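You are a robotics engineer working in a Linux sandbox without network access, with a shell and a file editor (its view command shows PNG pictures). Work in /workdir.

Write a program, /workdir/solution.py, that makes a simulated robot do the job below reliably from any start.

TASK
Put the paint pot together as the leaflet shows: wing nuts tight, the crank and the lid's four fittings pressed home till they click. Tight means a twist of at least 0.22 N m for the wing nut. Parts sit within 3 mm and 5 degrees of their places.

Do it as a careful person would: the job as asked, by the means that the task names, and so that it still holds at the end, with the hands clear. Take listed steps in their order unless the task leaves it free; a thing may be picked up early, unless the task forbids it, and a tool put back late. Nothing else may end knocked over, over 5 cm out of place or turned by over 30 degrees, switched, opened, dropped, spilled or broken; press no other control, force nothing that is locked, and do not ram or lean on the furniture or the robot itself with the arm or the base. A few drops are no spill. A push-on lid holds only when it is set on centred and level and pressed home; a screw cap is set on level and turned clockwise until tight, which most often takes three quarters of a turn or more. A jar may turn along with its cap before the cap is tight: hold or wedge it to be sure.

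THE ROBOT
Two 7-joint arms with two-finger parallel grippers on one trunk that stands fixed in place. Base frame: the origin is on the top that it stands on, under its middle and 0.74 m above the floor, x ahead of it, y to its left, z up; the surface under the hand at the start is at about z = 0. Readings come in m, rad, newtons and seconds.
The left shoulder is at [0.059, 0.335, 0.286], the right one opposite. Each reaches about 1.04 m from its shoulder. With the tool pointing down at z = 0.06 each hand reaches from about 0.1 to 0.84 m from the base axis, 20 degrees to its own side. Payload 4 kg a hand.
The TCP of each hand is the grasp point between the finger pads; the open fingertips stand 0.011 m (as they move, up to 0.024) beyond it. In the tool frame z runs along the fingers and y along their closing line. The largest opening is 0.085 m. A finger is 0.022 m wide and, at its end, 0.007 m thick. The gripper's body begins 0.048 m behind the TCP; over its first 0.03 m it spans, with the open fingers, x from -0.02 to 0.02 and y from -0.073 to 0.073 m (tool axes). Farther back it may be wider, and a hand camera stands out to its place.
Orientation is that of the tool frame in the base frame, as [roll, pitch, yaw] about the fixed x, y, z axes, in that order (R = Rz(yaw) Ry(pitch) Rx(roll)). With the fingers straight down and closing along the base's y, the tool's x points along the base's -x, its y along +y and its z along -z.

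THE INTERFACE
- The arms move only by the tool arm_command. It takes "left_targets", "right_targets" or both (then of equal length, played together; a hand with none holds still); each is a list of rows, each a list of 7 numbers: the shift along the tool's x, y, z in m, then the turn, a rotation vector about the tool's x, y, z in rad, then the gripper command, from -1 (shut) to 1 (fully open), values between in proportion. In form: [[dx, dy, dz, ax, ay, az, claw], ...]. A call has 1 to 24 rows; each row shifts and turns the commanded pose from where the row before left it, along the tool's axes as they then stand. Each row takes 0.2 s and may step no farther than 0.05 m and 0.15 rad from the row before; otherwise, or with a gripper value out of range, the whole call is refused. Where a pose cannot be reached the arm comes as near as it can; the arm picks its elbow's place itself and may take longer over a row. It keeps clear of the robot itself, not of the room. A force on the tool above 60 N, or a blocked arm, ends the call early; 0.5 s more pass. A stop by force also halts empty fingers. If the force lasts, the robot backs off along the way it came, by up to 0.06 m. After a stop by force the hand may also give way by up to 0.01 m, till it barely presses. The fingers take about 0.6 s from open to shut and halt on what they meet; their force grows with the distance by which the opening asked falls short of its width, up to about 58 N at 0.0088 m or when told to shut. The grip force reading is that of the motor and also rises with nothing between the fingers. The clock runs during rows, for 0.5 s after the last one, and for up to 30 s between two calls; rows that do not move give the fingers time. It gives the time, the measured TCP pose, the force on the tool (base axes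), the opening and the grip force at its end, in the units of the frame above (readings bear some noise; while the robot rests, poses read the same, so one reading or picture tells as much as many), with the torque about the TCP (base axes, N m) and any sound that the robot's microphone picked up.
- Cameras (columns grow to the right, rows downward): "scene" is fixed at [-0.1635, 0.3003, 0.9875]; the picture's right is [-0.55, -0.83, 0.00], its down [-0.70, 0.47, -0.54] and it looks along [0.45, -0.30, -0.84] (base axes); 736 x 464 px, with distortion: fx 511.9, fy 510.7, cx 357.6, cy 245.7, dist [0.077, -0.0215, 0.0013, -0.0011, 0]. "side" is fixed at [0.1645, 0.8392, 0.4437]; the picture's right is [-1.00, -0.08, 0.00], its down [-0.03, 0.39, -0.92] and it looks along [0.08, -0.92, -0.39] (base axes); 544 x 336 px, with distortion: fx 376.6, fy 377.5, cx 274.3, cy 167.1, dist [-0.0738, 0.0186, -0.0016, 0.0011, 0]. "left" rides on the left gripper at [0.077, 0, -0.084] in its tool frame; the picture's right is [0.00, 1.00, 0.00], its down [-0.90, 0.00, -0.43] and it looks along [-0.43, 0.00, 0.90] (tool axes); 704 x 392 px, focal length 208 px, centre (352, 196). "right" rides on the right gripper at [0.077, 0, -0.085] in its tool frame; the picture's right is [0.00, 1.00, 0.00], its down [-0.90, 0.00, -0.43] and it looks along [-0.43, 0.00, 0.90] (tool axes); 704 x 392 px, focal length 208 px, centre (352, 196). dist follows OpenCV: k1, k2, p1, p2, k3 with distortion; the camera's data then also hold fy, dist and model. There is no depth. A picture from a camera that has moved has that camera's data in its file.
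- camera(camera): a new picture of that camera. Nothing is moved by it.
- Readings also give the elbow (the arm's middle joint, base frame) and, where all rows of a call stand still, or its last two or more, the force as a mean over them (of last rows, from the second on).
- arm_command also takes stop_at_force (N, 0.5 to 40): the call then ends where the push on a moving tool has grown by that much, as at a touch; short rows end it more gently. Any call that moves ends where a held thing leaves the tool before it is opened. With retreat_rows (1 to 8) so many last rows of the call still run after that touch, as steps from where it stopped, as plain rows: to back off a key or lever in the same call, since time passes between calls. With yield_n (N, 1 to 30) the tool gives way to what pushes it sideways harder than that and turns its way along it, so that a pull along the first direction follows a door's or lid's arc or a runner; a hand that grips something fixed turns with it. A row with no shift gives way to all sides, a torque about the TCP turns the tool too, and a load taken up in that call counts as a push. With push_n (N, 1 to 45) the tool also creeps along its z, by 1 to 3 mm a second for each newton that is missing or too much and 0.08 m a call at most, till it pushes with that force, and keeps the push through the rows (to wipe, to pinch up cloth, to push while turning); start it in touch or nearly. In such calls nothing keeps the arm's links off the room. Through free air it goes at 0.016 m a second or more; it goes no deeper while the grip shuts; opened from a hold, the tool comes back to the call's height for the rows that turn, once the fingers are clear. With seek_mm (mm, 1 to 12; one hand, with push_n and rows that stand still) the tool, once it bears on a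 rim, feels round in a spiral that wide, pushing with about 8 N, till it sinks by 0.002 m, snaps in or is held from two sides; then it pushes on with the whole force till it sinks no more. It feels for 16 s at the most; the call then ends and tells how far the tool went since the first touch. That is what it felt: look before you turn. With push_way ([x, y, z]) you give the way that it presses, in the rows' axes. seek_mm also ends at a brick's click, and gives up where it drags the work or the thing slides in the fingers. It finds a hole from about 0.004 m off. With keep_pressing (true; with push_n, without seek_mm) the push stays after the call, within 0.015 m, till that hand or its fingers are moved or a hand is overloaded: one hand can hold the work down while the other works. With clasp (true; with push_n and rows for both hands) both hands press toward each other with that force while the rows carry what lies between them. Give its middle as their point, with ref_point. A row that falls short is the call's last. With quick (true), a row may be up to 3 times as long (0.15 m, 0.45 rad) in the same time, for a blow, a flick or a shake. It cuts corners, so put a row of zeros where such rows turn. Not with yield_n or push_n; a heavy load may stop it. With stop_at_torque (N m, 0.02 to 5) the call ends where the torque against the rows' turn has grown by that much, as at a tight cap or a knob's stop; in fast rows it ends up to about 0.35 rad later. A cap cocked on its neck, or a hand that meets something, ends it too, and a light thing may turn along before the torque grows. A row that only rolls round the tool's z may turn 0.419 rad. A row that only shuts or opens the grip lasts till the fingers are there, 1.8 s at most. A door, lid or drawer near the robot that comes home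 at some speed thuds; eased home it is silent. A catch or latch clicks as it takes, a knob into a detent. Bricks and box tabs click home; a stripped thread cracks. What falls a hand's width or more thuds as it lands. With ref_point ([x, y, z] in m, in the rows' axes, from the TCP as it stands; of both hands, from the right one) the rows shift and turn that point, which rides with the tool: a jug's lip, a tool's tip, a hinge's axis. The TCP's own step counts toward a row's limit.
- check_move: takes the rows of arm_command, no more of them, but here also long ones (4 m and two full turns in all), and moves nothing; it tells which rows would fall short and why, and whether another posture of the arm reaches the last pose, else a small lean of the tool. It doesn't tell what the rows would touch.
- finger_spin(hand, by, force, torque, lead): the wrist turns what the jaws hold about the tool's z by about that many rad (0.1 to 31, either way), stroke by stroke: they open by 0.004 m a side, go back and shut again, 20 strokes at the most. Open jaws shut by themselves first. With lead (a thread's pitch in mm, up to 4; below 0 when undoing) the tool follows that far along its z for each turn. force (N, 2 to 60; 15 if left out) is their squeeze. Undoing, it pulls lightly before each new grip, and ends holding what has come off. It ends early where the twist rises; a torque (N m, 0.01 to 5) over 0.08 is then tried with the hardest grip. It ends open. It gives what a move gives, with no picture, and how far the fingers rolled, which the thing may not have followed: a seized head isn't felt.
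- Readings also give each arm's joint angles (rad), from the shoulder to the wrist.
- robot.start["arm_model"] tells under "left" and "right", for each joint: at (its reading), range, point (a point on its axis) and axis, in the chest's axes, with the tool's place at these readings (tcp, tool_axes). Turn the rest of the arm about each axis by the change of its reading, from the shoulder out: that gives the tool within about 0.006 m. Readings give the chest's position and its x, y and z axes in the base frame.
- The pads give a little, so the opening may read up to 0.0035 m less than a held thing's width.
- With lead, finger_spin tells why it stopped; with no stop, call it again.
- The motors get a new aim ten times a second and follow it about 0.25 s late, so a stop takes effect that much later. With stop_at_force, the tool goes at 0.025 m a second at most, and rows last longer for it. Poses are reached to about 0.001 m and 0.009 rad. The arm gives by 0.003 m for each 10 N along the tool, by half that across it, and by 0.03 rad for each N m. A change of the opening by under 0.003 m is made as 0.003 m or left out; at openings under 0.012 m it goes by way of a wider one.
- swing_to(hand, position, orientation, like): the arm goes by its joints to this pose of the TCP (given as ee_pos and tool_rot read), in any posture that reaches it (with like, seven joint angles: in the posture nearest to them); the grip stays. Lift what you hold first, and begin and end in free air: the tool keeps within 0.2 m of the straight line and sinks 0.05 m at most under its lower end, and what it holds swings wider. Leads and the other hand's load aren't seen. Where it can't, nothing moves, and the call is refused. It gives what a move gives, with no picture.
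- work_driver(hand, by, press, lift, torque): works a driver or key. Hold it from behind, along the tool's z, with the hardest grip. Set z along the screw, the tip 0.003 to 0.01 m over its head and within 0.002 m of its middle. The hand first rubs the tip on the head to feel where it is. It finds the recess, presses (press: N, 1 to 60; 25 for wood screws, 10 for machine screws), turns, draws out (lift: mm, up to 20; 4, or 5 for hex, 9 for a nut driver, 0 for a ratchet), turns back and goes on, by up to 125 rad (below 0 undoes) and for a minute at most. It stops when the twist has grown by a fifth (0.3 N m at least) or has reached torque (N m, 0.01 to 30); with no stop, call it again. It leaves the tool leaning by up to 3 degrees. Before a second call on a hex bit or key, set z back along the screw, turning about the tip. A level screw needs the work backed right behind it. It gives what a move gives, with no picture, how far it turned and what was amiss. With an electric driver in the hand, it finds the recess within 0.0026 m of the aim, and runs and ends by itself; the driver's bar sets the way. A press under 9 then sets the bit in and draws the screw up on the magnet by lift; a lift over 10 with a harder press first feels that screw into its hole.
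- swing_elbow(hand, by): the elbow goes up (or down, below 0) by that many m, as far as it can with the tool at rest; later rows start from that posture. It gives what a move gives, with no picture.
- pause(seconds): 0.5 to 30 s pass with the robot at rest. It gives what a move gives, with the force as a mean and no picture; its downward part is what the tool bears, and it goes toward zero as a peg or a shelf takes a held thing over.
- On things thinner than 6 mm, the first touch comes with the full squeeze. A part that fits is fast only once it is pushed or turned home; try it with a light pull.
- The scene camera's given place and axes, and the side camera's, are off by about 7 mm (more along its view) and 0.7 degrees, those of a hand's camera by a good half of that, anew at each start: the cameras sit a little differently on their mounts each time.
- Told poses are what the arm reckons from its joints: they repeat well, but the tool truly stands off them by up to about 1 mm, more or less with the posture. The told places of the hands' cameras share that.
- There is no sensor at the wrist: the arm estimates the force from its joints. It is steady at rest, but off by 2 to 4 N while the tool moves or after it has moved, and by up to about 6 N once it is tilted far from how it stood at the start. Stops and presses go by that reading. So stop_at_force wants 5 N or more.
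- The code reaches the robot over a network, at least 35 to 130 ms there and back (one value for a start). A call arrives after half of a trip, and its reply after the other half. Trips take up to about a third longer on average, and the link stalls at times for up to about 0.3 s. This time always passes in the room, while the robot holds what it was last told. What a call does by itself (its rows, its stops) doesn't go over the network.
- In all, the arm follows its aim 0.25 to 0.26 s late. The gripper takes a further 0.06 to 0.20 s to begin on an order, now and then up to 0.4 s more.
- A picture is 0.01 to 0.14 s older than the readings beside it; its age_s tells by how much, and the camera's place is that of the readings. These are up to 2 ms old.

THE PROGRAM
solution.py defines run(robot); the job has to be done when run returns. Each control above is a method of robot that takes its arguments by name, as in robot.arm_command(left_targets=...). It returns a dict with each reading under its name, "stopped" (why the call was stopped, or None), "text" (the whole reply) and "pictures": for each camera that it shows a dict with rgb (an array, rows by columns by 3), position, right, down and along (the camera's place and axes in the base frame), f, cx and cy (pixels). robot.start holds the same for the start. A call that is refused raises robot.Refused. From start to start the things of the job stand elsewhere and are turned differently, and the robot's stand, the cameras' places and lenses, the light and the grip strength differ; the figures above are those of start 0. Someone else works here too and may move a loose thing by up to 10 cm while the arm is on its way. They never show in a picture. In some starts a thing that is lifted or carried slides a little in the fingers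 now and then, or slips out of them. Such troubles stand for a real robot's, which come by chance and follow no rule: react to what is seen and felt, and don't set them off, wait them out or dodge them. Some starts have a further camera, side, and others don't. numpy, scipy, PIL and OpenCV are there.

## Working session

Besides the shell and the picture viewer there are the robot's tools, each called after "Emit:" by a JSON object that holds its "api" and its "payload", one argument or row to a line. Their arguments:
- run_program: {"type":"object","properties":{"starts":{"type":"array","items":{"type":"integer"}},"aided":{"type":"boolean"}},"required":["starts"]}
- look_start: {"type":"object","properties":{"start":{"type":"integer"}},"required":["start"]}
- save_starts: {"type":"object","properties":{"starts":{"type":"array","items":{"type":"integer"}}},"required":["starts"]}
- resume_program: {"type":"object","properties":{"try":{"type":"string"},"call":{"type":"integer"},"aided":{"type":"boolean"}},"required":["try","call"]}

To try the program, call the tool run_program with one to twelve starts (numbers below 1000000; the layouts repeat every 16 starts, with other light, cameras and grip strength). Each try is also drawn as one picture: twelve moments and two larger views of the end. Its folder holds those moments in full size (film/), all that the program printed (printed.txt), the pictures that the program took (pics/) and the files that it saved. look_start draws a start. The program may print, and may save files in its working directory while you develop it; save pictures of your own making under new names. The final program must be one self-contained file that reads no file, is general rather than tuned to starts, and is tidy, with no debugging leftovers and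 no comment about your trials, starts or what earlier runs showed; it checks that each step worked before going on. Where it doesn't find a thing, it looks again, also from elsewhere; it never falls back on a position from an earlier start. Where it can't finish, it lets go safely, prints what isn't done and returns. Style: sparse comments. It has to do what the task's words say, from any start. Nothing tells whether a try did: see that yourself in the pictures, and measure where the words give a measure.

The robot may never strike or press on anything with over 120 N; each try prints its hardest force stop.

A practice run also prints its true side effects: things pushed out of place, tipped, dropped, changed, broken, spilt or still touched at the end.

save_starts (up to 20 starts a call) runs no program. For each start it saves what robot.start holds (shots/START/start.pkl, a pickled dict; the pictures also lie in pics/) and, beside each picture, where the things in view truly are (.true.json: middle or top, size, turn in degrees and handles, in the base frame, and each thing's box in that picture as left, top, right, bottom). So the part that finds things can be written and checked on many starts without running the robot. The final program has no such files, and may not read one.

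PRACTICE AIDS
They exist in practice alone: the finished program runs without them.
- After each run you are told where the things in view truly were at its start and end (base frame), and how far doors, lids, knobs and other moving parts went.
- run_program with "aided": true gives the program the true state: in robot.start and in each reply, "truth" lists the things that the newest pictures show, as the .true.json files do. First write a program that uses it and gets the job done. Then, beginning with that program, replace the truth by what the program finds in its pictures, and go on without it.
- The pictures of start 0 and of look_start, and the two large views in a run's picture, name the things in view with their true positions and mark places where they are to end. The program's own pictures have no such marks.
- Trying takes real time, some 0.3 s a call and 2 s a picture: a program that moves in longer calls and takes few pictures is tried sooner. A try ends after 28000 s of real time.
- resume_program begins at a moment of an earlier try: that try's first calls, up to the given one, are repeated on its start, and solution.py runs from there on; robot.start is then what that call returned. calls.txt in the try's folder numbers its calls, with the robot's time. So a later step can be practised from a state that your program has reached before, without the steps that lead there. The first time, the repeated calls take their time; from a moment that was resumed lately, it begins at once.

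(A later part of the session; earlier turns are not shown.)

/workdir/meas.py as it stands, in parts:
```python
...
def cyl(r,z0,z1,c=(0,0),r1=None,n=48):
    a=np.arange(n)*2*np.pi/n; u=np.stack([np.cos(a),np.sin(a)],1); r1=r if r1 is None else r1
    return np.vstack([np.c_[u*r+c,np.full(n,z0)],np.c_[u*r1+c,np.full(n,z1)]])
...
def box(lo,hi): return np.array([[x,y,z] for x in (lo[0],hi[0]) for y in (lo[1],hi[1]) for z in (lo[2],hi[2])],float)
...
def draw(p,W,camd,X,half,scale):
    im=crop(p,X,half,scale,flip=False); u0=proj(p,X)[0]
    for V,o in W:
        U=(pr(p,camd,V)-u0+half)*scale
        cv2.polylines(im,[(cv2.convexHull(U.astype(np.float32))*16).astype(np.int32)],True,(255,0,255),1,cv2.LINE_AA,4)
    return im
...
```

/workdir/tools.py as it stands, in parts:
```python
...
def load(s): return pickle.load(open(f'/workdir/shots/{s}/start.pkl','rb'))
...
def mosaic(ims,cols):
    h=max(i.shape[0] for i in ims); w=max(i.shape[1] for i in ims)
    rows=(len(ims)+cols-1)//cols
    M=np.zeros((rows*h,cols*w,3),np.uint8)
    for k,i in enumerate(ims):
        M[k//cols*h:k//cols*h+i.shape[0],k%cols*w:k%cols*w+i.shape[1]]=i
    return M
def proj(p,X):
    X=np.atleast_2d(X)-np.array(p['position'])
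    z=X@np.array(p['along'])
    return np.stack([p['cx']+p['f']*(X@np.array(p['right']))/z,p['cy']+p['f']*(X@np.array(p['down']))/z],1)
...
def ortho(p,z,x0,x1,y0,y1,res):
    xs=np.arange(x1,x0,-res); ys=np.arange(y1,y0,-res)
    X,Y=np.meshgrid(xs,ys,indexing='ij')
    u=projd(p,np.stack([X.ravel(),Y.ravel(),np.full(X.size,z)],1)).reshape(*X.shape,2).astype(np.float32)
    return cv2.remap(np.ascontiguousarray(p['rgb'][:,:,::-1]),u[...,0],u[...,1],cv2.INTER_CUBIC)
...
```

```bash
cd /workdir; tail -2 runs/008_start0/calls.txt
cat > m2.py <<'E'
from meas import *
S=pickle.load(open('runs/006_start0/shots.pkl','rb'))
cl,cr=pickle.load(open('tmp/cam0.pkl','rb'))
def grip(gap):
    h=gap/2; tip=0.011+np.sqrt(0.0575**2-(h-0.0057)**2)-0.044
    W=[]
    for s in (1,-1):
        W.append(box((-.011,s*h,tip-.0375),(.011,s*(h+.0075),tip)))
        kn=0.0306+0.0318*np.cos(np.arctan2(-.0061,.0315)+(np.arctan2(np.sqrt(.0575**2-(h-.0057)**2),h-.0057)-np.arctan2(.044,.037)))
        W.append(np.array([[x,s*y,z] for x in (-.0135,.0135) for y,z in ((h,tip-.0375),(h+.012,tip-.03),(h+.031,tip-.048),(h+.029,tip-.058),(h+.002,tip-.049))]))
        W.append(np.array([[x,s*y,z] for x in (-.0195,.0195) for y,z in ((h+.002,tip-.041),(h+.013,tip-.048),(.02,-.082),(.007,-.074))]))
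    W.append(cyl(.0375,-.15,-.078,n=16)); W.append(cyl(.046,-.2,-.15,n=16))
    W.append(box((-.066,-.021,-.128),(-.036,.021,-.078)))
    Rc=np.array([[0,1,0],[-.9027,0,-.4304],[-.4304,0,.9027]])
    W.append(box((-.021,-.021,-.023),(.021,.021,0))@Rc+[.077,0,-.085])
    W.append(box((.03,-.046,-.175),(.085,.046,-.145)))
    return W
ims=[]
for i in (23,24,25,26):
    s=S[i]; st=s['state']; R=Rot.from_euler('xyz',st['left_tool_rot']).as_matrix(); p=np.array(st['left_ee_pos'])
    W=[(V@R.T+p,1) for V in grip(st['left_finger_gap'])]
    s['pic']['rgb']=(255*(s['pic']['rgb']/255.)**0.5).astype(np.uint8)
    ims.append(draw(s['pic'],W,cr,p+[0,0,.1],150,3)[60:-100])
cv2.imwrite('tmp/a.png',mosaic(ims,2))
E
python3 m2.py
```

```text
97 111.7 s arm_command
98 111.7 s camera
```

View /workdir/tmp/a.png

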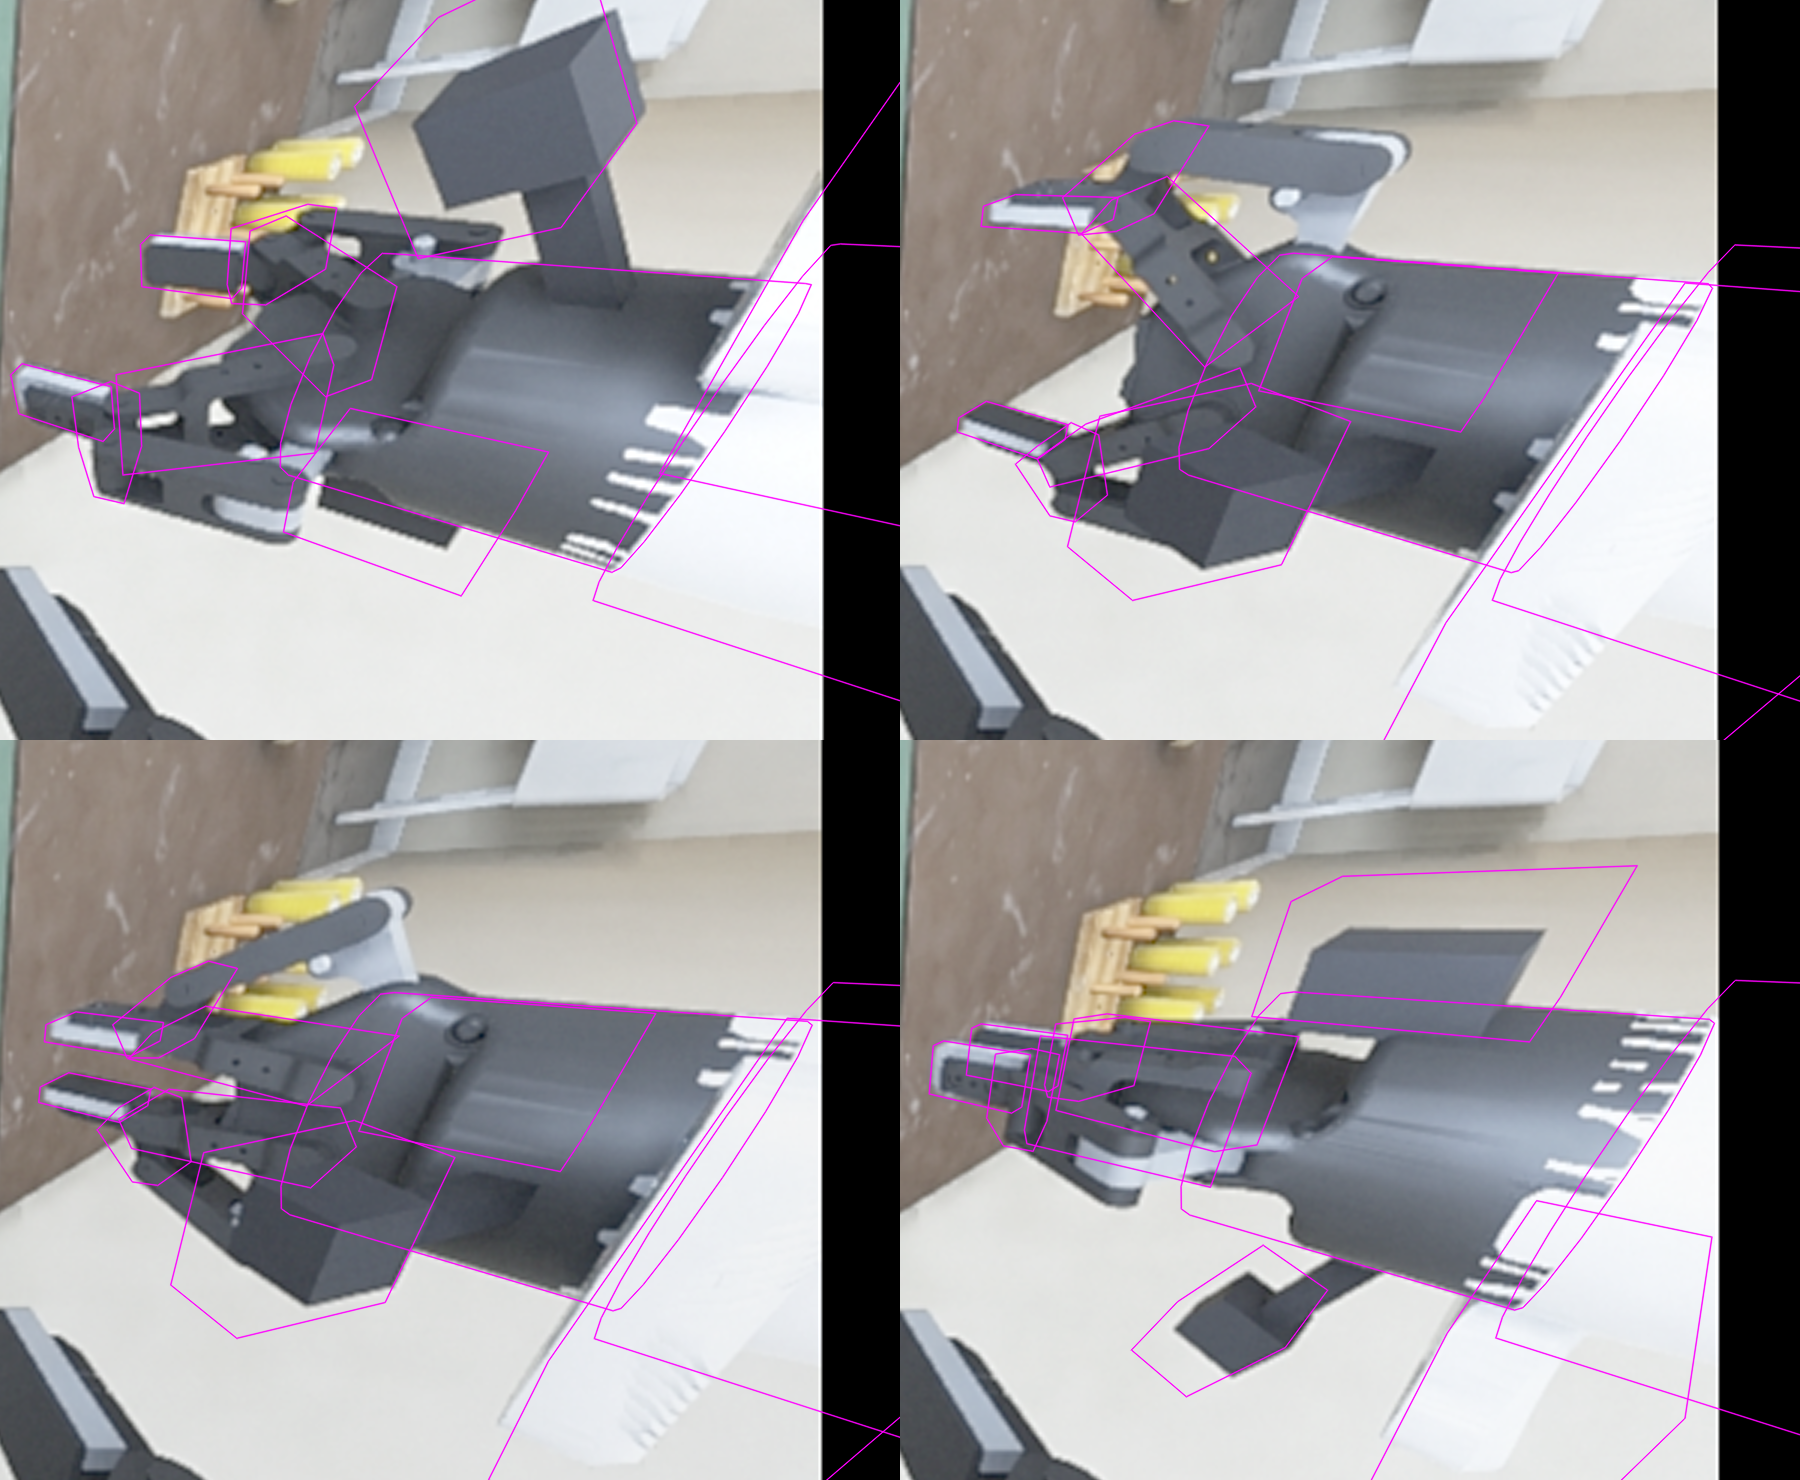

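```bash
cd /workdir && ls && cat dev.py && cat solution.py
```

```text
__pycache__
dev.py
m1.py
m2.py
meas.py
pics
runs
shots
solution.py
src
start0
tmp
tools.py
import numpy as np, os, sys, pickle
from scipy.spatial.transform import Rotation as Rot
DOWN=np.array([[-1.,0,0],[0,1,0],[0,0,-1]])
CAM=np.array([0.077,0,-0.084])
ALONG=np.array([-0.4304,0,0.9027])
def rz(a): return Rot.from_rotvec([0,0,np.radians(a)]).as_matrix()
def ry(a): return Rot.from_rotvec([0,np.radians(a),0]).as_matrix()
def rx(a): return Rot.from_rotvec([np.radians(a),0,0]).as_matrix()
def pose(r,h): return np.array(r[h+'_ee_pos']),Rot.from_euler('xyz',r[h+'_tool_rot']).as_matrix()
np.set_printoptions(precision=4,suppress=True,linewidth=200)
class Dev:
    def __init__(s,robot):
        s.robot=robot; s.r=robot.start; s.g={'left':1,'right':1}; s.shots=[]
    def pose(s,h): return pose(s.r,h)
    def rows(s,h,p,R,g,step=0.045,n=None):
        p0,R0=pose(s.r,h); p=np.array(p,float)
        w=Rot.from_matrix(R0.T@R).as_rotvec()
        n=n or int(max(np.linalg.norm(p-p0)/step,np.linalg.norm(w)/0.14))+1
        rows=[];Rc=R0
        for i in range(n):
            rows.append(list(Rc.T@(p-p0)/n)+list(w/n)+[g]); Rc=Rc@Rot.from_rotvec(w/n).as_matrix()
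        return rows
    def move(s,h,p,R=None,g=None,step=0.045,quiet=False,**kw):
        if g is not None: s.g[h]=g
        if R is None: R=s.pose(h)[1]
        rows=s.rows(h,p,R,s.g[h],step)
        for i in range(0,len(rows),24):
            s.r=s.robot.arm_command(**{h+'_targets':rows[i:i+24]},**kw)
            if s.r['stopped']: break
        p1,R1=s.pose(h)
        if not quiet or s.r['stopped'] or np.linalg.norm(p1-p)>0.003: print(h,'at',p1,'err',np.round((p1-p)*1000,1),np.round(np.degrees(Rot.from_matrix(R1@R.T).as_rotvec()),2),s.r['stopped'],s.r['t'],'F',s.r[h+'_force'],'gap',s.r[h+'_finger_gap'])
    def grip(s,h,g):
        s.g[h]=g
        s.r=s.robot.arm_command(**{h+'_targets':[[0,0,0,0,0,0,g]]})
        print('grip',h,g,s.r[h+'_finger_gap'],s.r[h+'_grasp_force'],s.r['t'],s.r[h+'_force'])
    def snap(s,cam,tag=''):
        r=s.robot.camera(camera=cam)
        s.shots.append(dict(tag=tag,cam=cam,pic=r['pictures'][cam],truth=r.get('truth'),state={k:v for k,v in s.r.items() if k not in('pictures','truth')}))
        return r
    def look(s,h,target,R,dist,tag=''):
        p=np.array(target)-R@ALONG*dist-R@CAM
        s.move(h,p,R,quiet=True)
        return s.snap(h,tag)
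    def save(s): pickle.dump(s.shots,open('shots.pkl','wb'))
    def things(s,name,r=None): return [t for t in (r or s.robot.start)['truth'] if t['name']==name]

def Rz(a):
    a=np.asarray(a,float); c,s=np.cos(a),np.sin(a); o,z=np.ones_like(a),np.zeros_like(a)
    return np.stack([c,-s,z,s,c,z,z,z,o],-1).reshape(a.shape+(3,3))
def Ry(a):
    a=np.asarray(a,float); c,s=np.cos(a),np.sin(a); o,z=np.ones_like(a),np.zeros_like(a)
    return np.stack([c,z,s,z,o,z,-s,z,c],-1).reshape(a.shape+(3,3))
L1,L2,L3=0.4208,0.3143,0.3095
SIGN={'left':np.array([-1,1,1,1,1,1,1.]),'right':np.array([1,1,-1,1,-1,1,-1.])}
SH={'left':np.array([0.06,0.33,0.2859]),'right':np.array([0.06,-0.33,0.2859])}
R0=np.diag([-1.,-1,1])
def ik(h,p,R,sw,flip):
    w=np.array(p)-L3*R[:,2]-SH[h]; D=np.linalg.norm(w); n=w/D
    a=(L1**2-L2**2+D*D)/(2*D); r=np.sqrt(max(L1**2-a*a,0))
    u=np.array([0,0,1.])-n*n[2]; u/=np.linalg.norm(u); v=np.cross(n,u)
    e=a*n+r*(np.cos(sw)*u+np.sin(sw)*v)
    q1=np.arctan2(e[1],e[0]); q2=np.arccos(e[2]/L1)
    if q2<0.5 and abs((q1-np.arctan2(w[1],w[0])+np.pi)%(2*np.pi)-np.pi)>1.8: q1-=np.pi*np.sign(q1); q2=-q2
    A=Rz(q1)@Ry(q2); f=A.T@(w-e)/L2
    q3=np.arctan2(f[1],f[0]); q4=np.arccos(f[2])
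    B=(A@Rz(q3)@Ry(q4)).T@R@R0.T
    s=-1 if flip else 1
    q5=np.arctan2(s*B[1,2],s*B[0,2]); q6=s*np.arccos(B[2,2]); q7=np.arctan2(s*B[2,1],-s*B[2,0])
    return np.array([q1,q2,q3,q4,q5,q6,q7])*SIGN[h]
def swivel(r,h):
    p,R=pose(r,h); w=p-L3*R[:,2]-SH[h]; n=w/np.linalg.norm(w)
    u=np.array([0,0,1.])-n*n[2]; u/=np.linalg.norm(u); v=np.cross(n,u); e=np.array(r[h+'_elbow'])-SH[h]
    return np.arctan2(e@v,e@u)
def swing(s,h,p,R,sw=0,flip=0):
    q=ik(h,p,R,np.radians(sw),flip); t=s.r['t']; q0=np.array(s.r[h+'_joint angles'])
    try: s.r=s.robot.swing_to(hand=h,position=list(map(float,p)),orientation=list(Rot.from_matrix(R).as_euler('xyz')),like=list(q))
    except s.robot.Refused as e: print('REFUSED',h,p,q,e); return False
    p1,R1=s.pose(h)
    print('swing',h,'want',q,'got',np.array(s.r[h+'_joint angles']),'dt %.1f'%(s.r['t']-t),'dq %.2f'%np.abs(q-q0).max(),'err',np.round((p1-p)*1000,1),s.r['stopped'])
    return True
Dev.swing=swing
def G(w): return float(np.clip(2*w/0.0853-1,-1,1))
def tip(g): return 0.011+np.sqrt(0.0575**2-(g/2-0.0057)**2)-0.044
def tell(s,*names,cam='scene'):
    r=s.snap(cam)
    for t in r['truth']:
        if t['name'] in names: print('   TRUE',t['name'],t['centre'],t['yaw'],t['tilt'],t['foot_top_z'])
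    return [t for t in r['truth'] if t['name'] in names]
def call(s,name,show=True,**kw):
    s.r=getattr(s.robot,name)(**kw)
    if show:
        h=kw.get('hand') or ('left' if 'left_targets' in kw else 'right')
        extra=[l for l in s.r['text'].split('\n') if not l.startswith(('left','right','chest','t:'))]
        print(name,s.r['t'],np.array(s.r[h+'_ee_pos']),'F',s.r[h+'_force'],'T',s.r[h+'_torque'],'gap',s.r[h+'_finger_gap'],'yaw %.1f'%np.degrees(s.r[h+'_tool_rot'][2]),extra)
    return s.r
Dev.tell=tell; Dev.call=call
import sys,time; sys.path.insert(0,'/workdir')
from dev import *
def run(robot):
    d=Dev(robot); t0=time.time(); P=np.array([0.37,-0.145,0]); Z=np.array([0,0,1.]); h='left'
    d.g['right']=G(0.024)
    def fine(h,p,R=None,**kw):
        d.move(h,p,R,quiet=True,**kw); d.move(h,p,R,quiet=True)
    d.grip(h,G(0.045)); R=rz(40)@DOWN; d.move(h,P+Z*0.22,R,quiet=True)
    studs=[P+0.076*np.array([np.cos(a),np.sin(a),0]) for a in np.radians([180,55,-55])]
    for k,(y,err) in enumerate(((0.005,(0,0)),(0.06,(0.0008,0)),(0.115,(0.0,0.0015)))):
        c=np.array([0.245,y,0]); R=rz(90 if k==0 else 40)@DOWN
        d.move(h,c+Z*0.2,R,g=G(0.034),quiet=True); fine(h,c+Z*(0.0195+tip(0.022)),R); d.grip(h,-1)
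        d.move(h,c+Z*0.2,R,quiet=True); s=studs[k]+[err[0],err[1],0]; d.move(h,s+Z*0.21,R,quiet=True); fine(h,s+Z*(0.147+tip(0.022)),R); d.snap(h,'washer')
        d.move(h,s+Z*(0.126+tip(0.022)),R,step=0.003,stop_at_force=6); d.grip(h,G(0.03)); d.move(h,s+Z*0.21,R,quiet=True)
    d.tell('nylon washer','pot lid')
    print('real',time.time()-t0,d.r['t'])
    d.save()
```

```bash
cd /workdir && cat tools.py && cat meas.py && ls runs
```

```text
import cv2, numpy as np, pickle, json, glob, os
def load(s): return pickle.load(open(f'/workdir/shots/{s}/start.pkl','rb'))
def truth(s):
    out={}
    for f in sorted(glob.glob(f'/workdir/shots/{s}/pics/*.true.json')):
        for t in json.load(open(f))['things']:
            out[(t['name'],tuple(t['centre']))]=t
    return list(out.values())
def mosaic(ims,cols):
    h=max(i.shape[0] for i in ims); w=max(i.shape[1] for i in ims)
    rows=(len(ims)+cols-1)//cols
    M=np.zeros((rows*h,cols*w,3),np.uint8)
    for k,i in enumerate(ims):
        M[k//cols*h:k//cols*h+i.shape[0],k%cols*w:k%cols*w+i.shape[1]]=i
    return M
def proj(p,X):
    X=np.atleast_2d(X)-np.array(p['position'])
    z=X@np.array(p['along'])
    return np.stack([p['cx']+p['f']*(X@np.array(p['right']))/z,p['cy']+p['f']*(X@np.array(p['down']))/z],1)
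def crop(p,X,half=60,scale=4,flip=True,label=None):
    u=proj(p,X)[0]
    M=np.array([[scale,0,half*scale-u[0]*scale],[0,scale,half*scale-u[1]*scale]],float)
    im=cv2.warpAffine(p['rgb'][:,:,::-1],M,(2*half*scale,2*half*scale),flags=cv2.INTER_CUBIC)
    if flip: im=im[::-1,::-1].copy()
    if label is not None: cv2.putText(im,str(label),(5,20),0,0.7,(0,255,255),2)
    return im
def projd(p,X):
    X=np.atleast_2d(X)-np.array(p['position'])
    z=X@np.array(p['along']); x=X@np.array(p['right'])/z; y=X@np.array(p['down'])/z
    if 'dist' in p:
        k1,k2,p1,p2,k3=p['dist']; r2=x*x+y*y; g=1+k1*r2+k2*r2*r2
        x,y=x*g+2*p1*x*y+p2*(r2+2*x*x), y*g+p1*(r2+2*y*y)+2*p2*x*y
    return np.stack([p['cx']+p['f']*x,p['cy']+p.get('fy',p['f'])*y],1)
def ortho(p,z,x0,x1,y0,y1,res):
    xs=np.arange(x1,x0,-res); ys=np.arange(y1,y0,-res)
    X,Y=np.meshgrid(xs,ys,indexing='ij')
    u=projd(p,np.stack([X.ravel(),Y.ravel(),np.full(X.size,z)],1)).reshape(*X.shape,2).astype(np.float32)
    return cv2.remap(np.ascontiguousarray(p['rgb'][:,:,::-1]),u[...,0],u[...,1],cv2.INTER_CUBIC)
def grid(im,x1,y1,res,step):
    for v in np.arange(-1,1.01,step):
        r=int(round((x1-v)/res)); c=int(round((y1-v)/res))
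        if 0<=r<im.shape[0]: cv2.line(im,(0,r),(12,r),(0,255,255),1); cv2.putText(im,f'{v:.3g}' if abs(v)>1e-6 else '0',(14,r+4),0,0.4,(0,255,255),1)
        if 0<=c<im.shape[1]: cv2.line(im,(c,0),(c,12),(0,255,255),1); cv2.putText(im,f'{v:.3g}' if abs(v)>1e-6 else '0',(c-12,24),0,0.4,(0,255,255),1)
        for w in np.arange(-1,1.01,step):
            cv2.circle(im,(int(round((y1-w)/res)),r),1,(0,255,255),-1)
    return im
def ray(p,u):
    x=(u[0]-p['cx'])/p['f']; y=(u[1]-p['cy'])/p.get('fy',p['f'])
    if 'dist' in p:
        x,y=cv2.undistortPoints(np.array([[u]],float),np.array([[p['f'],0,p['cx']],[0,p['fy'],p['cy']],[0,0,1]]),np.array(p['dist']))[0,0]
    d=np.array(p['along'])+x*np.array(p['right'])+y*np.array(p['down']); return d/np.linalg.norm(d)
def tri(obs):
    A=np.zeros((3,3));b=np.zeros(3)
    for p,u in obs:
        d=ray(p,u);M=np.eye(3)-np.outer(d,d);A+=M;b+=M@np.array(p['position'])
    return np.linalg.solve(A,b)
# offline dimension measuring
from tools import *
from scipy.spatial import ConvexHull
from scipy.spatial.transform import Rotation as Rot
np.set_printoptions(precision=4,suppress=True,linewidth=200)
def cyl(r,z0,z1,c=(0,0),r1=None,n=48):
    a=np.arange(n)*2*np.pi/n; u=np.stack([np.cos(a),np.sin(a)],1); r1=r if r1 is None else r1
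    return np.vstack([np.c_[u*r+c,np.full(n,z0)],np.c_[u*r1+c,np.full(n,z1)]])
def disc(r,z,c=(0,0),n=48): return cyl(r,z-1e-5,z,c,n=n)
def box(lo,hi): return np.array([[x,y,z] for x in (lo[0],hi[0]) for y in (lo[1],hi[1]) for z in (lo[2],hi[2])],float)
def prism(poly,y0,y1): return np.array([[x,y,z] for y in (y0,y1) for x,z in poly],float)
def cam(p,d):
    R=np.array([p['right'],p['down'],p['along']]); c=np.array(p['position'])+R.T@d[:3]
    return Rot.from_rotvec(d[3:]).as_matrix().T@R,c
def pr(p,d,X):
    R,c=cam(p,d); Y=(X-c)@R.T
    return Y[:,:2]/Y[:,2:]*p['f']+[p['cx'],p['cy']]
def hits(V,c,X):
    E=ConvexHull(V,qhull_options='QJ').equations; a=E[:,:3]@c+E[:,3]+2e-4; b=(X-c)@E[:,:3].T
    t=-a/np.where(np.abs(b)<1e-12,1e-12,b)
    t0=np.where(b<0,t,0).max(1); t1=np.where(b>=0,t,1).min(1)
    return t0<np.minimum(t1,0.995)
def measure(p,u,n,reach):
    s=np.arange(-reach-1,reach+1.01,0.25); P=(u[:,None]+n[:,None]*s[None,:,None]).astype(np.float32)
    I=cv2.remap(p['rgb'].astype(np.float32),P[...,0],P[...,1],cv2.INTER_CUBIC)
    g=np.linalg.norm(I[:,6:]-I[:,:-6],axis=2); s=s[3:-3]
    k=np.clip((g*np.exp(-0.5*(s/reach/1.5)**2)).argmax(1),1,len(s)-2); i=np.arange(len(u))
    a,b,c=g[i,k-1],g[i,k],g[i,k+1]; ok=(b>=a*0.97)&(b>=c*0.97)
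    return s[k]+0.25*np.clip((a-c)/(2*(a-2*b+c)-1e-9),-1.5,1.5),np.clip(b/60,0,1)**2*ok
def fingers(p):
    m=np.zeros((392,704),np.uint8)
    for s in (1,-1):
        P=np.array([(0,325),(70,322),(92,268),(72,226),(100,222),(128,268),(215,290),(300,392),(0,392)]); P[:,0]=352+s*P[:,0]; cv2.fillPoly(m,[P],1)
    return m
def solve(pics,build,x,free,camd=None,freecam=False,reaches=(8,6,4,3,2,2,1.5,1.5),verbose=True):
    x=dict(x); camd=np.zeros(6) if camd is None else camd.copy()
    for reach in reaches:
        W=build(x); A=[]
        for p in pics:
            fm=fingers(p); R,c=cam(p,camd)
            for j,(V,occ) in enumerate(W):
                if occ==2: continue
                U=pr(p,camd,V); h=cv2.convexHull(U.astype(np.float32),returnPoints=False).ravel(); h2=np.roll(h,-1)
                L=np.linalg.norm(U[h2]-U[h],axis=1); cs=np.r_[0,np.cumsum(L)]; s=np.arange(0.3,cs[-1],1.5 if cs[-1]<300 else 3); k=np.searchsorted(cs,s)-1
                t=(s-cs[k])/L[k]; X=V[h[k]]*(1-t[:,None])+V[h2[k]]*t[:,None]; u=pr(p,camd,X)
                e=(U[h2]-U[h])[k]/L[k,None]; n=np.c_[e[:,1],-e[:,0]]
                ok=(u>5).all(1)&(u<[699,387]).all(1)
                ok[ok]&=fm[u[ok,1].astype(int),u[ok,0].astype(int)]==0
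                for m,(V2,o2) in enumerate(W):
                    if m!=j and o2: ok&=~hits(V2,c,X)
                if not ok.any(): continue
                off,w=measure(p,u[ok],n[ok],reach)
                A.append((p,j,h[k][ok],h2[k][ok],t[ok,None],n[ok],u[ok]+n[ok]*off[:,None],w))
        def res(x,cd):
            W=build(x); return np.concatenate([((pr(p,cd,W[j][0][a]*(1-t)+W[j][0][b]*t)-u)*n).sum(1) for p,j,a,b,t,n,u,w in A])
        w0=np.concatenate([a[-1] for a in A])
        for it in range(3):
            r=res(x,camd); J=[(res({**x,k:x[k]+1e-5},camd)-r)/1e-5 for k in free]
            if freecam: J+=[(res(x,camd+np.eye(6)[i]*1e-5)-r)/1e-5 for i in range(6)]
            J=np.array(J).T; w=w0/(1+(r/(reach/4))**2)
            H=J.T@(J*w[:,None])+np.diag([1/(0.1 if k[0]=='a' else 0.002)**2 for k in free]+[1e4]*6*freecam); dx=-np.linalg.solve(H,J.T@(w*r))
            for k,v in zip(free,dx): x[k]+=v
            if freecam: camd+=dx[-6:]
    if verbose: print('rms %.2f'%np.sqrt((w*r*r).sum()/w.sum()),' '.join(f'{k}={x[k]*(57.3 if k[0]=="a" else 1000):.2f}' for k in free),camd*1000)
    return x,camd
def draw(p,W,camd,X,half,scale):
    im=crop(p,X,half,scale,flip=False); u0=proj(p,X)[0]
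    for V,o in W:
        U=(pr(p,camd,V)-u0+half)*scale
        cv2.polylines(im,[(cv2.convexHull(U.astype(np.float32))*16).astype(np.int32)],True,(255,0,255),1,cv2.LINE_AA,4)
    return im
def place(W,x,y,z,yaw,tilt=0,roll=0):
    R=Rot.from_euler('ZYZ',[yaw,tilt,roll]).as_matrix()
    return [(V@R.T+[x,y,z],o) for V,o in W]
002_start0
003_start0
004_start0
005_start0
006_start0
007_start0
008_start0
```

View /workdir/start0/pics/000_scene.png

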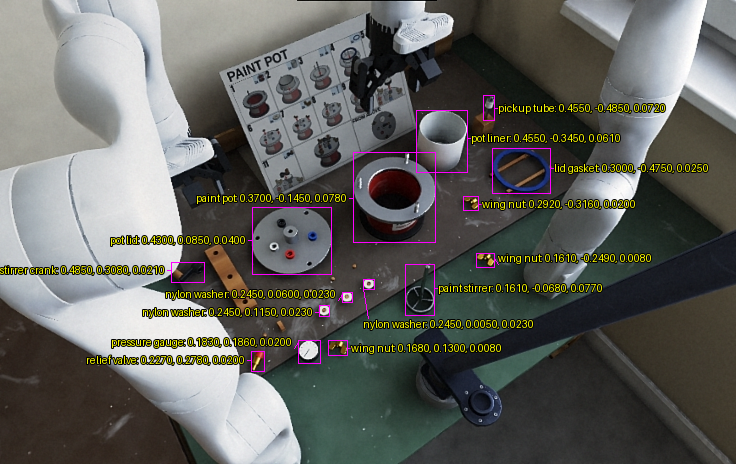

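```bash
cd /workdir && ls src pics tmp | head -80; ls runs/008_start0 runs/008_start0/pics; tail -5 runs/008_start0/calls.txt | cut -c1-300; cat shots/0/pics/000_scene.true.json | head -60
```

```text
pics:

src:

tmp:
a.png
b.png
cam0.pkl
m0.png
m1.png
m2.png
m3.png
runs/008_start0:
calls.txt
film
film.png
pics
printed.txt
shots.pkl
solution.py

runs/008_start0/pics:
070_scene.json
070_scene.png
083_left.json
083_left.png
097_left.json
097_left.png
112_left.json
112_left.png
117_scene.json
117_scene.png
94 106.9 s camera
95 109.0 s arm_command
96 110.0 s arm_command
97 111.7 s arm_command
98 111.7 s camera
{"time_s": 0.0, "things": [{"name": "pot liner", "centre": [0.455, -0.345, 0.061], "size": [0.11, 0.11, 0.097], "yaw": -90.0, "tilt": 0, "foot_top_z": [0.012, 0.109], "box": [416, 110, 467, 172]}, {"name": "paint stirrer", "centre": [0.161, -0.068, 0.077], "size": [0.06, 0.058, 0.154], "yaw": -130.0, "tilt": 0, "foot_top_z": [0.0, 0.154], "box": [405, 264, 434, 315]}, {"name": "lid gasket", "centre": [0.3, -0.475, 0.025], "size": [0.134, 0.134, 0.006], "yaw": -90.0, "tilt": 0, "foot_top_z": [0.022, 0.028], "box": [492, 148, 550, 193]}, {"name": "pot lid", "centre": [0.43, 0.085, 0.04], "size": [0.176, 0.176, 0.036], "yaw": -90.0, "tilt": 0, "foot_top_z": [0.022, 0.058], "box": [252, 207, 331, 274]}, {"name": "nylon washer", "centre": [0.245, 0.005, 0.023], "size": [0.022, 0.021, 0.004], "yaw": -90.0, "tilt": 0, "foot_top_z": [0.021, 0.025], "box": [363, 279, 374, 289]}, {"name": "nylon washer", "centre": [0.245, 0.06, 0.023], "size": [0.022, 0.021, 0.004], "yaw": -90.0, "tilt": 0, "foot_top_z": [0.021, 0.025], "box": [342, 292, 352, 302]}, {"name": "nylon washer", "centre": [0.245, 0.115, 0.023], "size": [0.022, 0.021, 0.004], "yaw": -90.0, "tilt": 0, "foot_top_z": [0.021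, 0.025], "box": [319, 305, 329, 316]}, {"name": "wing nut", "centre": [0.292, -0.316, 0.02], "size": [0.037, 0.016, 0.022], "yaw": -177.0, "tilt": 90, "foot_top_z": [0.012, 0.028], "box": [463, 196, 478, 210]}, {"name": "wing nut", "centre": [0.161, -0.249, 0.008], "size": [0.037, 0.016, 0.022], "yaw": -161.0, "tilt": 90, "foot_top_z": [0.0, 0.016], "box": [476, 253, 494, 267]}, {"name": "wing nut", "centre": [0.168, 0.13, 0.008], "size": [0.037, 0.016, 0.022], "yaw": -146.0, "tilt": 90, "foot_top_z": [0.0, 0.016], "box": [328, 340, 347, 355]}, {"name": "pressure gauge", "centre": [0.183, 0.186, 0.02], "size": [0.04, 0.04, 0.04], "yaw": -109.0, "tilt": 0, "foot_top_z": [0.0, 0.04], "box": [298, 340, 320, 363]}, {"name": "relief valve", "centre": [0.227, 0.278, 0.02], "size": [0.017, 0.017, 0.038], "yaw": 128.0, "tilt": 86, "foot_top_z": [0.01, 0.03], "box": [251, 351, 264, 371]}, {"name": "air coupler", "centre": [0.365, 0.355, 0.009], "size": [0.018, 0.018, 0.042], "yaw": 57.0, "tilt": 90, "foot_top_z": [-0.004, 0.021]}, {"name": "pickup tube", "centre": [0.455, -0.485, 0.072], "size": [0.018, 0.018, 0.12], "yaw": -90.0, "tilt": 0, "foot_top_z": [0.012, 0.132], "box": [483, 95, 494, 120]}, {"name": "stirrer crank", "centre": [0.485, 0.308, 0.021], "size": [0.054, 0.02, 0.043], "yaw": 110.0, "tilt": 90, "foot_top_z": [0.01, 0.033], "box": [171, 262, 204, 282]}, {"name": "paint pot", "centre": [0.37, -0.145, 0.078], "size": [0.176, 0.176, 0.132], "yaw": -90.0, "tilt": 0, "foot_top_z": [0.012, 0.144], "box": [353, 152, 435, 242]}]}
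```

```bash
cd /workdir && cat > tmp/v.py <<'E'
import sys; sys.path.insert(0,'/workdir')
from tools import *
S=pickle.load(open('runs/004_start0/shots.pkl','rb'))
print([(i,s['tag'],s['cam']) for i,s in enumerate(S)])
ims=[]
for X in [(0.292,-0.316,0.02),(0.161,-0.249,0.008),(0.168,0.13,0.008),(0.225,0.276,0.02),(0.365,0.355,0.009),(0.485,0.308,0.021)]:
    best=None
    for s in S:
        p=s['pic']; v=np.array(X)-p['position']; d=np.linalg.norm(v); u=proj(p,X)[0]
        if v@p['along']>0 and 40<u[0]<660 and 30<u[1]<260:
            sc=d/(abs(v[2])/d)**2
            if best is None or sc<best[0]: best=(sc,p)
    ims.append(ortho(best[1],X[2],X[0]-.04,X[0]+.04,X[1]-.04,X[1]+.04,0.00025))
cv2.imwrite('tmp/a.png',mosaic(ims,3))
E
python3 tmp/v.py
```

```text
[(0, 'crank', 'left'), (1, 'crank', 'left'), (2, 'crank', 'left'), (3, 'crank', 'left'), (4, 'coupler', 'left'), (5, 'coupler', 'left'), (6, 'coupler', 'left'), (7, 'coupler', 'left'), (8, 'gauge', 'left'), (9, 'gauge', 'left'), (10, 'gauge', 'left'), (11, 'valve', 'left'), (12, 'valve', 'left'), (13, 'valve', 'left'), (14, 'nut', 'left'), (15, 'nut', 'left'), (16, 'nut', 'left'), (17, 'washer', 'left'), (18, 'washer', 'left'), (19, 'washer', 'left'), (20, 'washer', 'left'), (21, 'lid', 'left'), (22, 'lid', 'left'), (23, 'lid', 'left'), (24, 'lid', 'left'), (25, 'lid', 'left'), (26, 'lid', 'left'), (27, 'stirrer', 'right'), (28, 'stirrer', 'right'), (29, 'stirrer', 'right'), (30, 'stirrer', 'right'), (31, 'stirrer', 'right'), (32, 'stirrer', 'right'), (33, 'pot', 'right'), (34, 'pot', 'right'), (35, 'pot', 'right'), (36, 'liner', 'right'), (37, 'liner', 'right'), (38, 'tube', 'right'), (39, 'tube', 'right'), (40, 'tube', 'right'), (41, 'tube', 'right'), (42, 'gasket', 'right'), (43, 'nut', 'right'), (44, 'nut', 'right')]
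```

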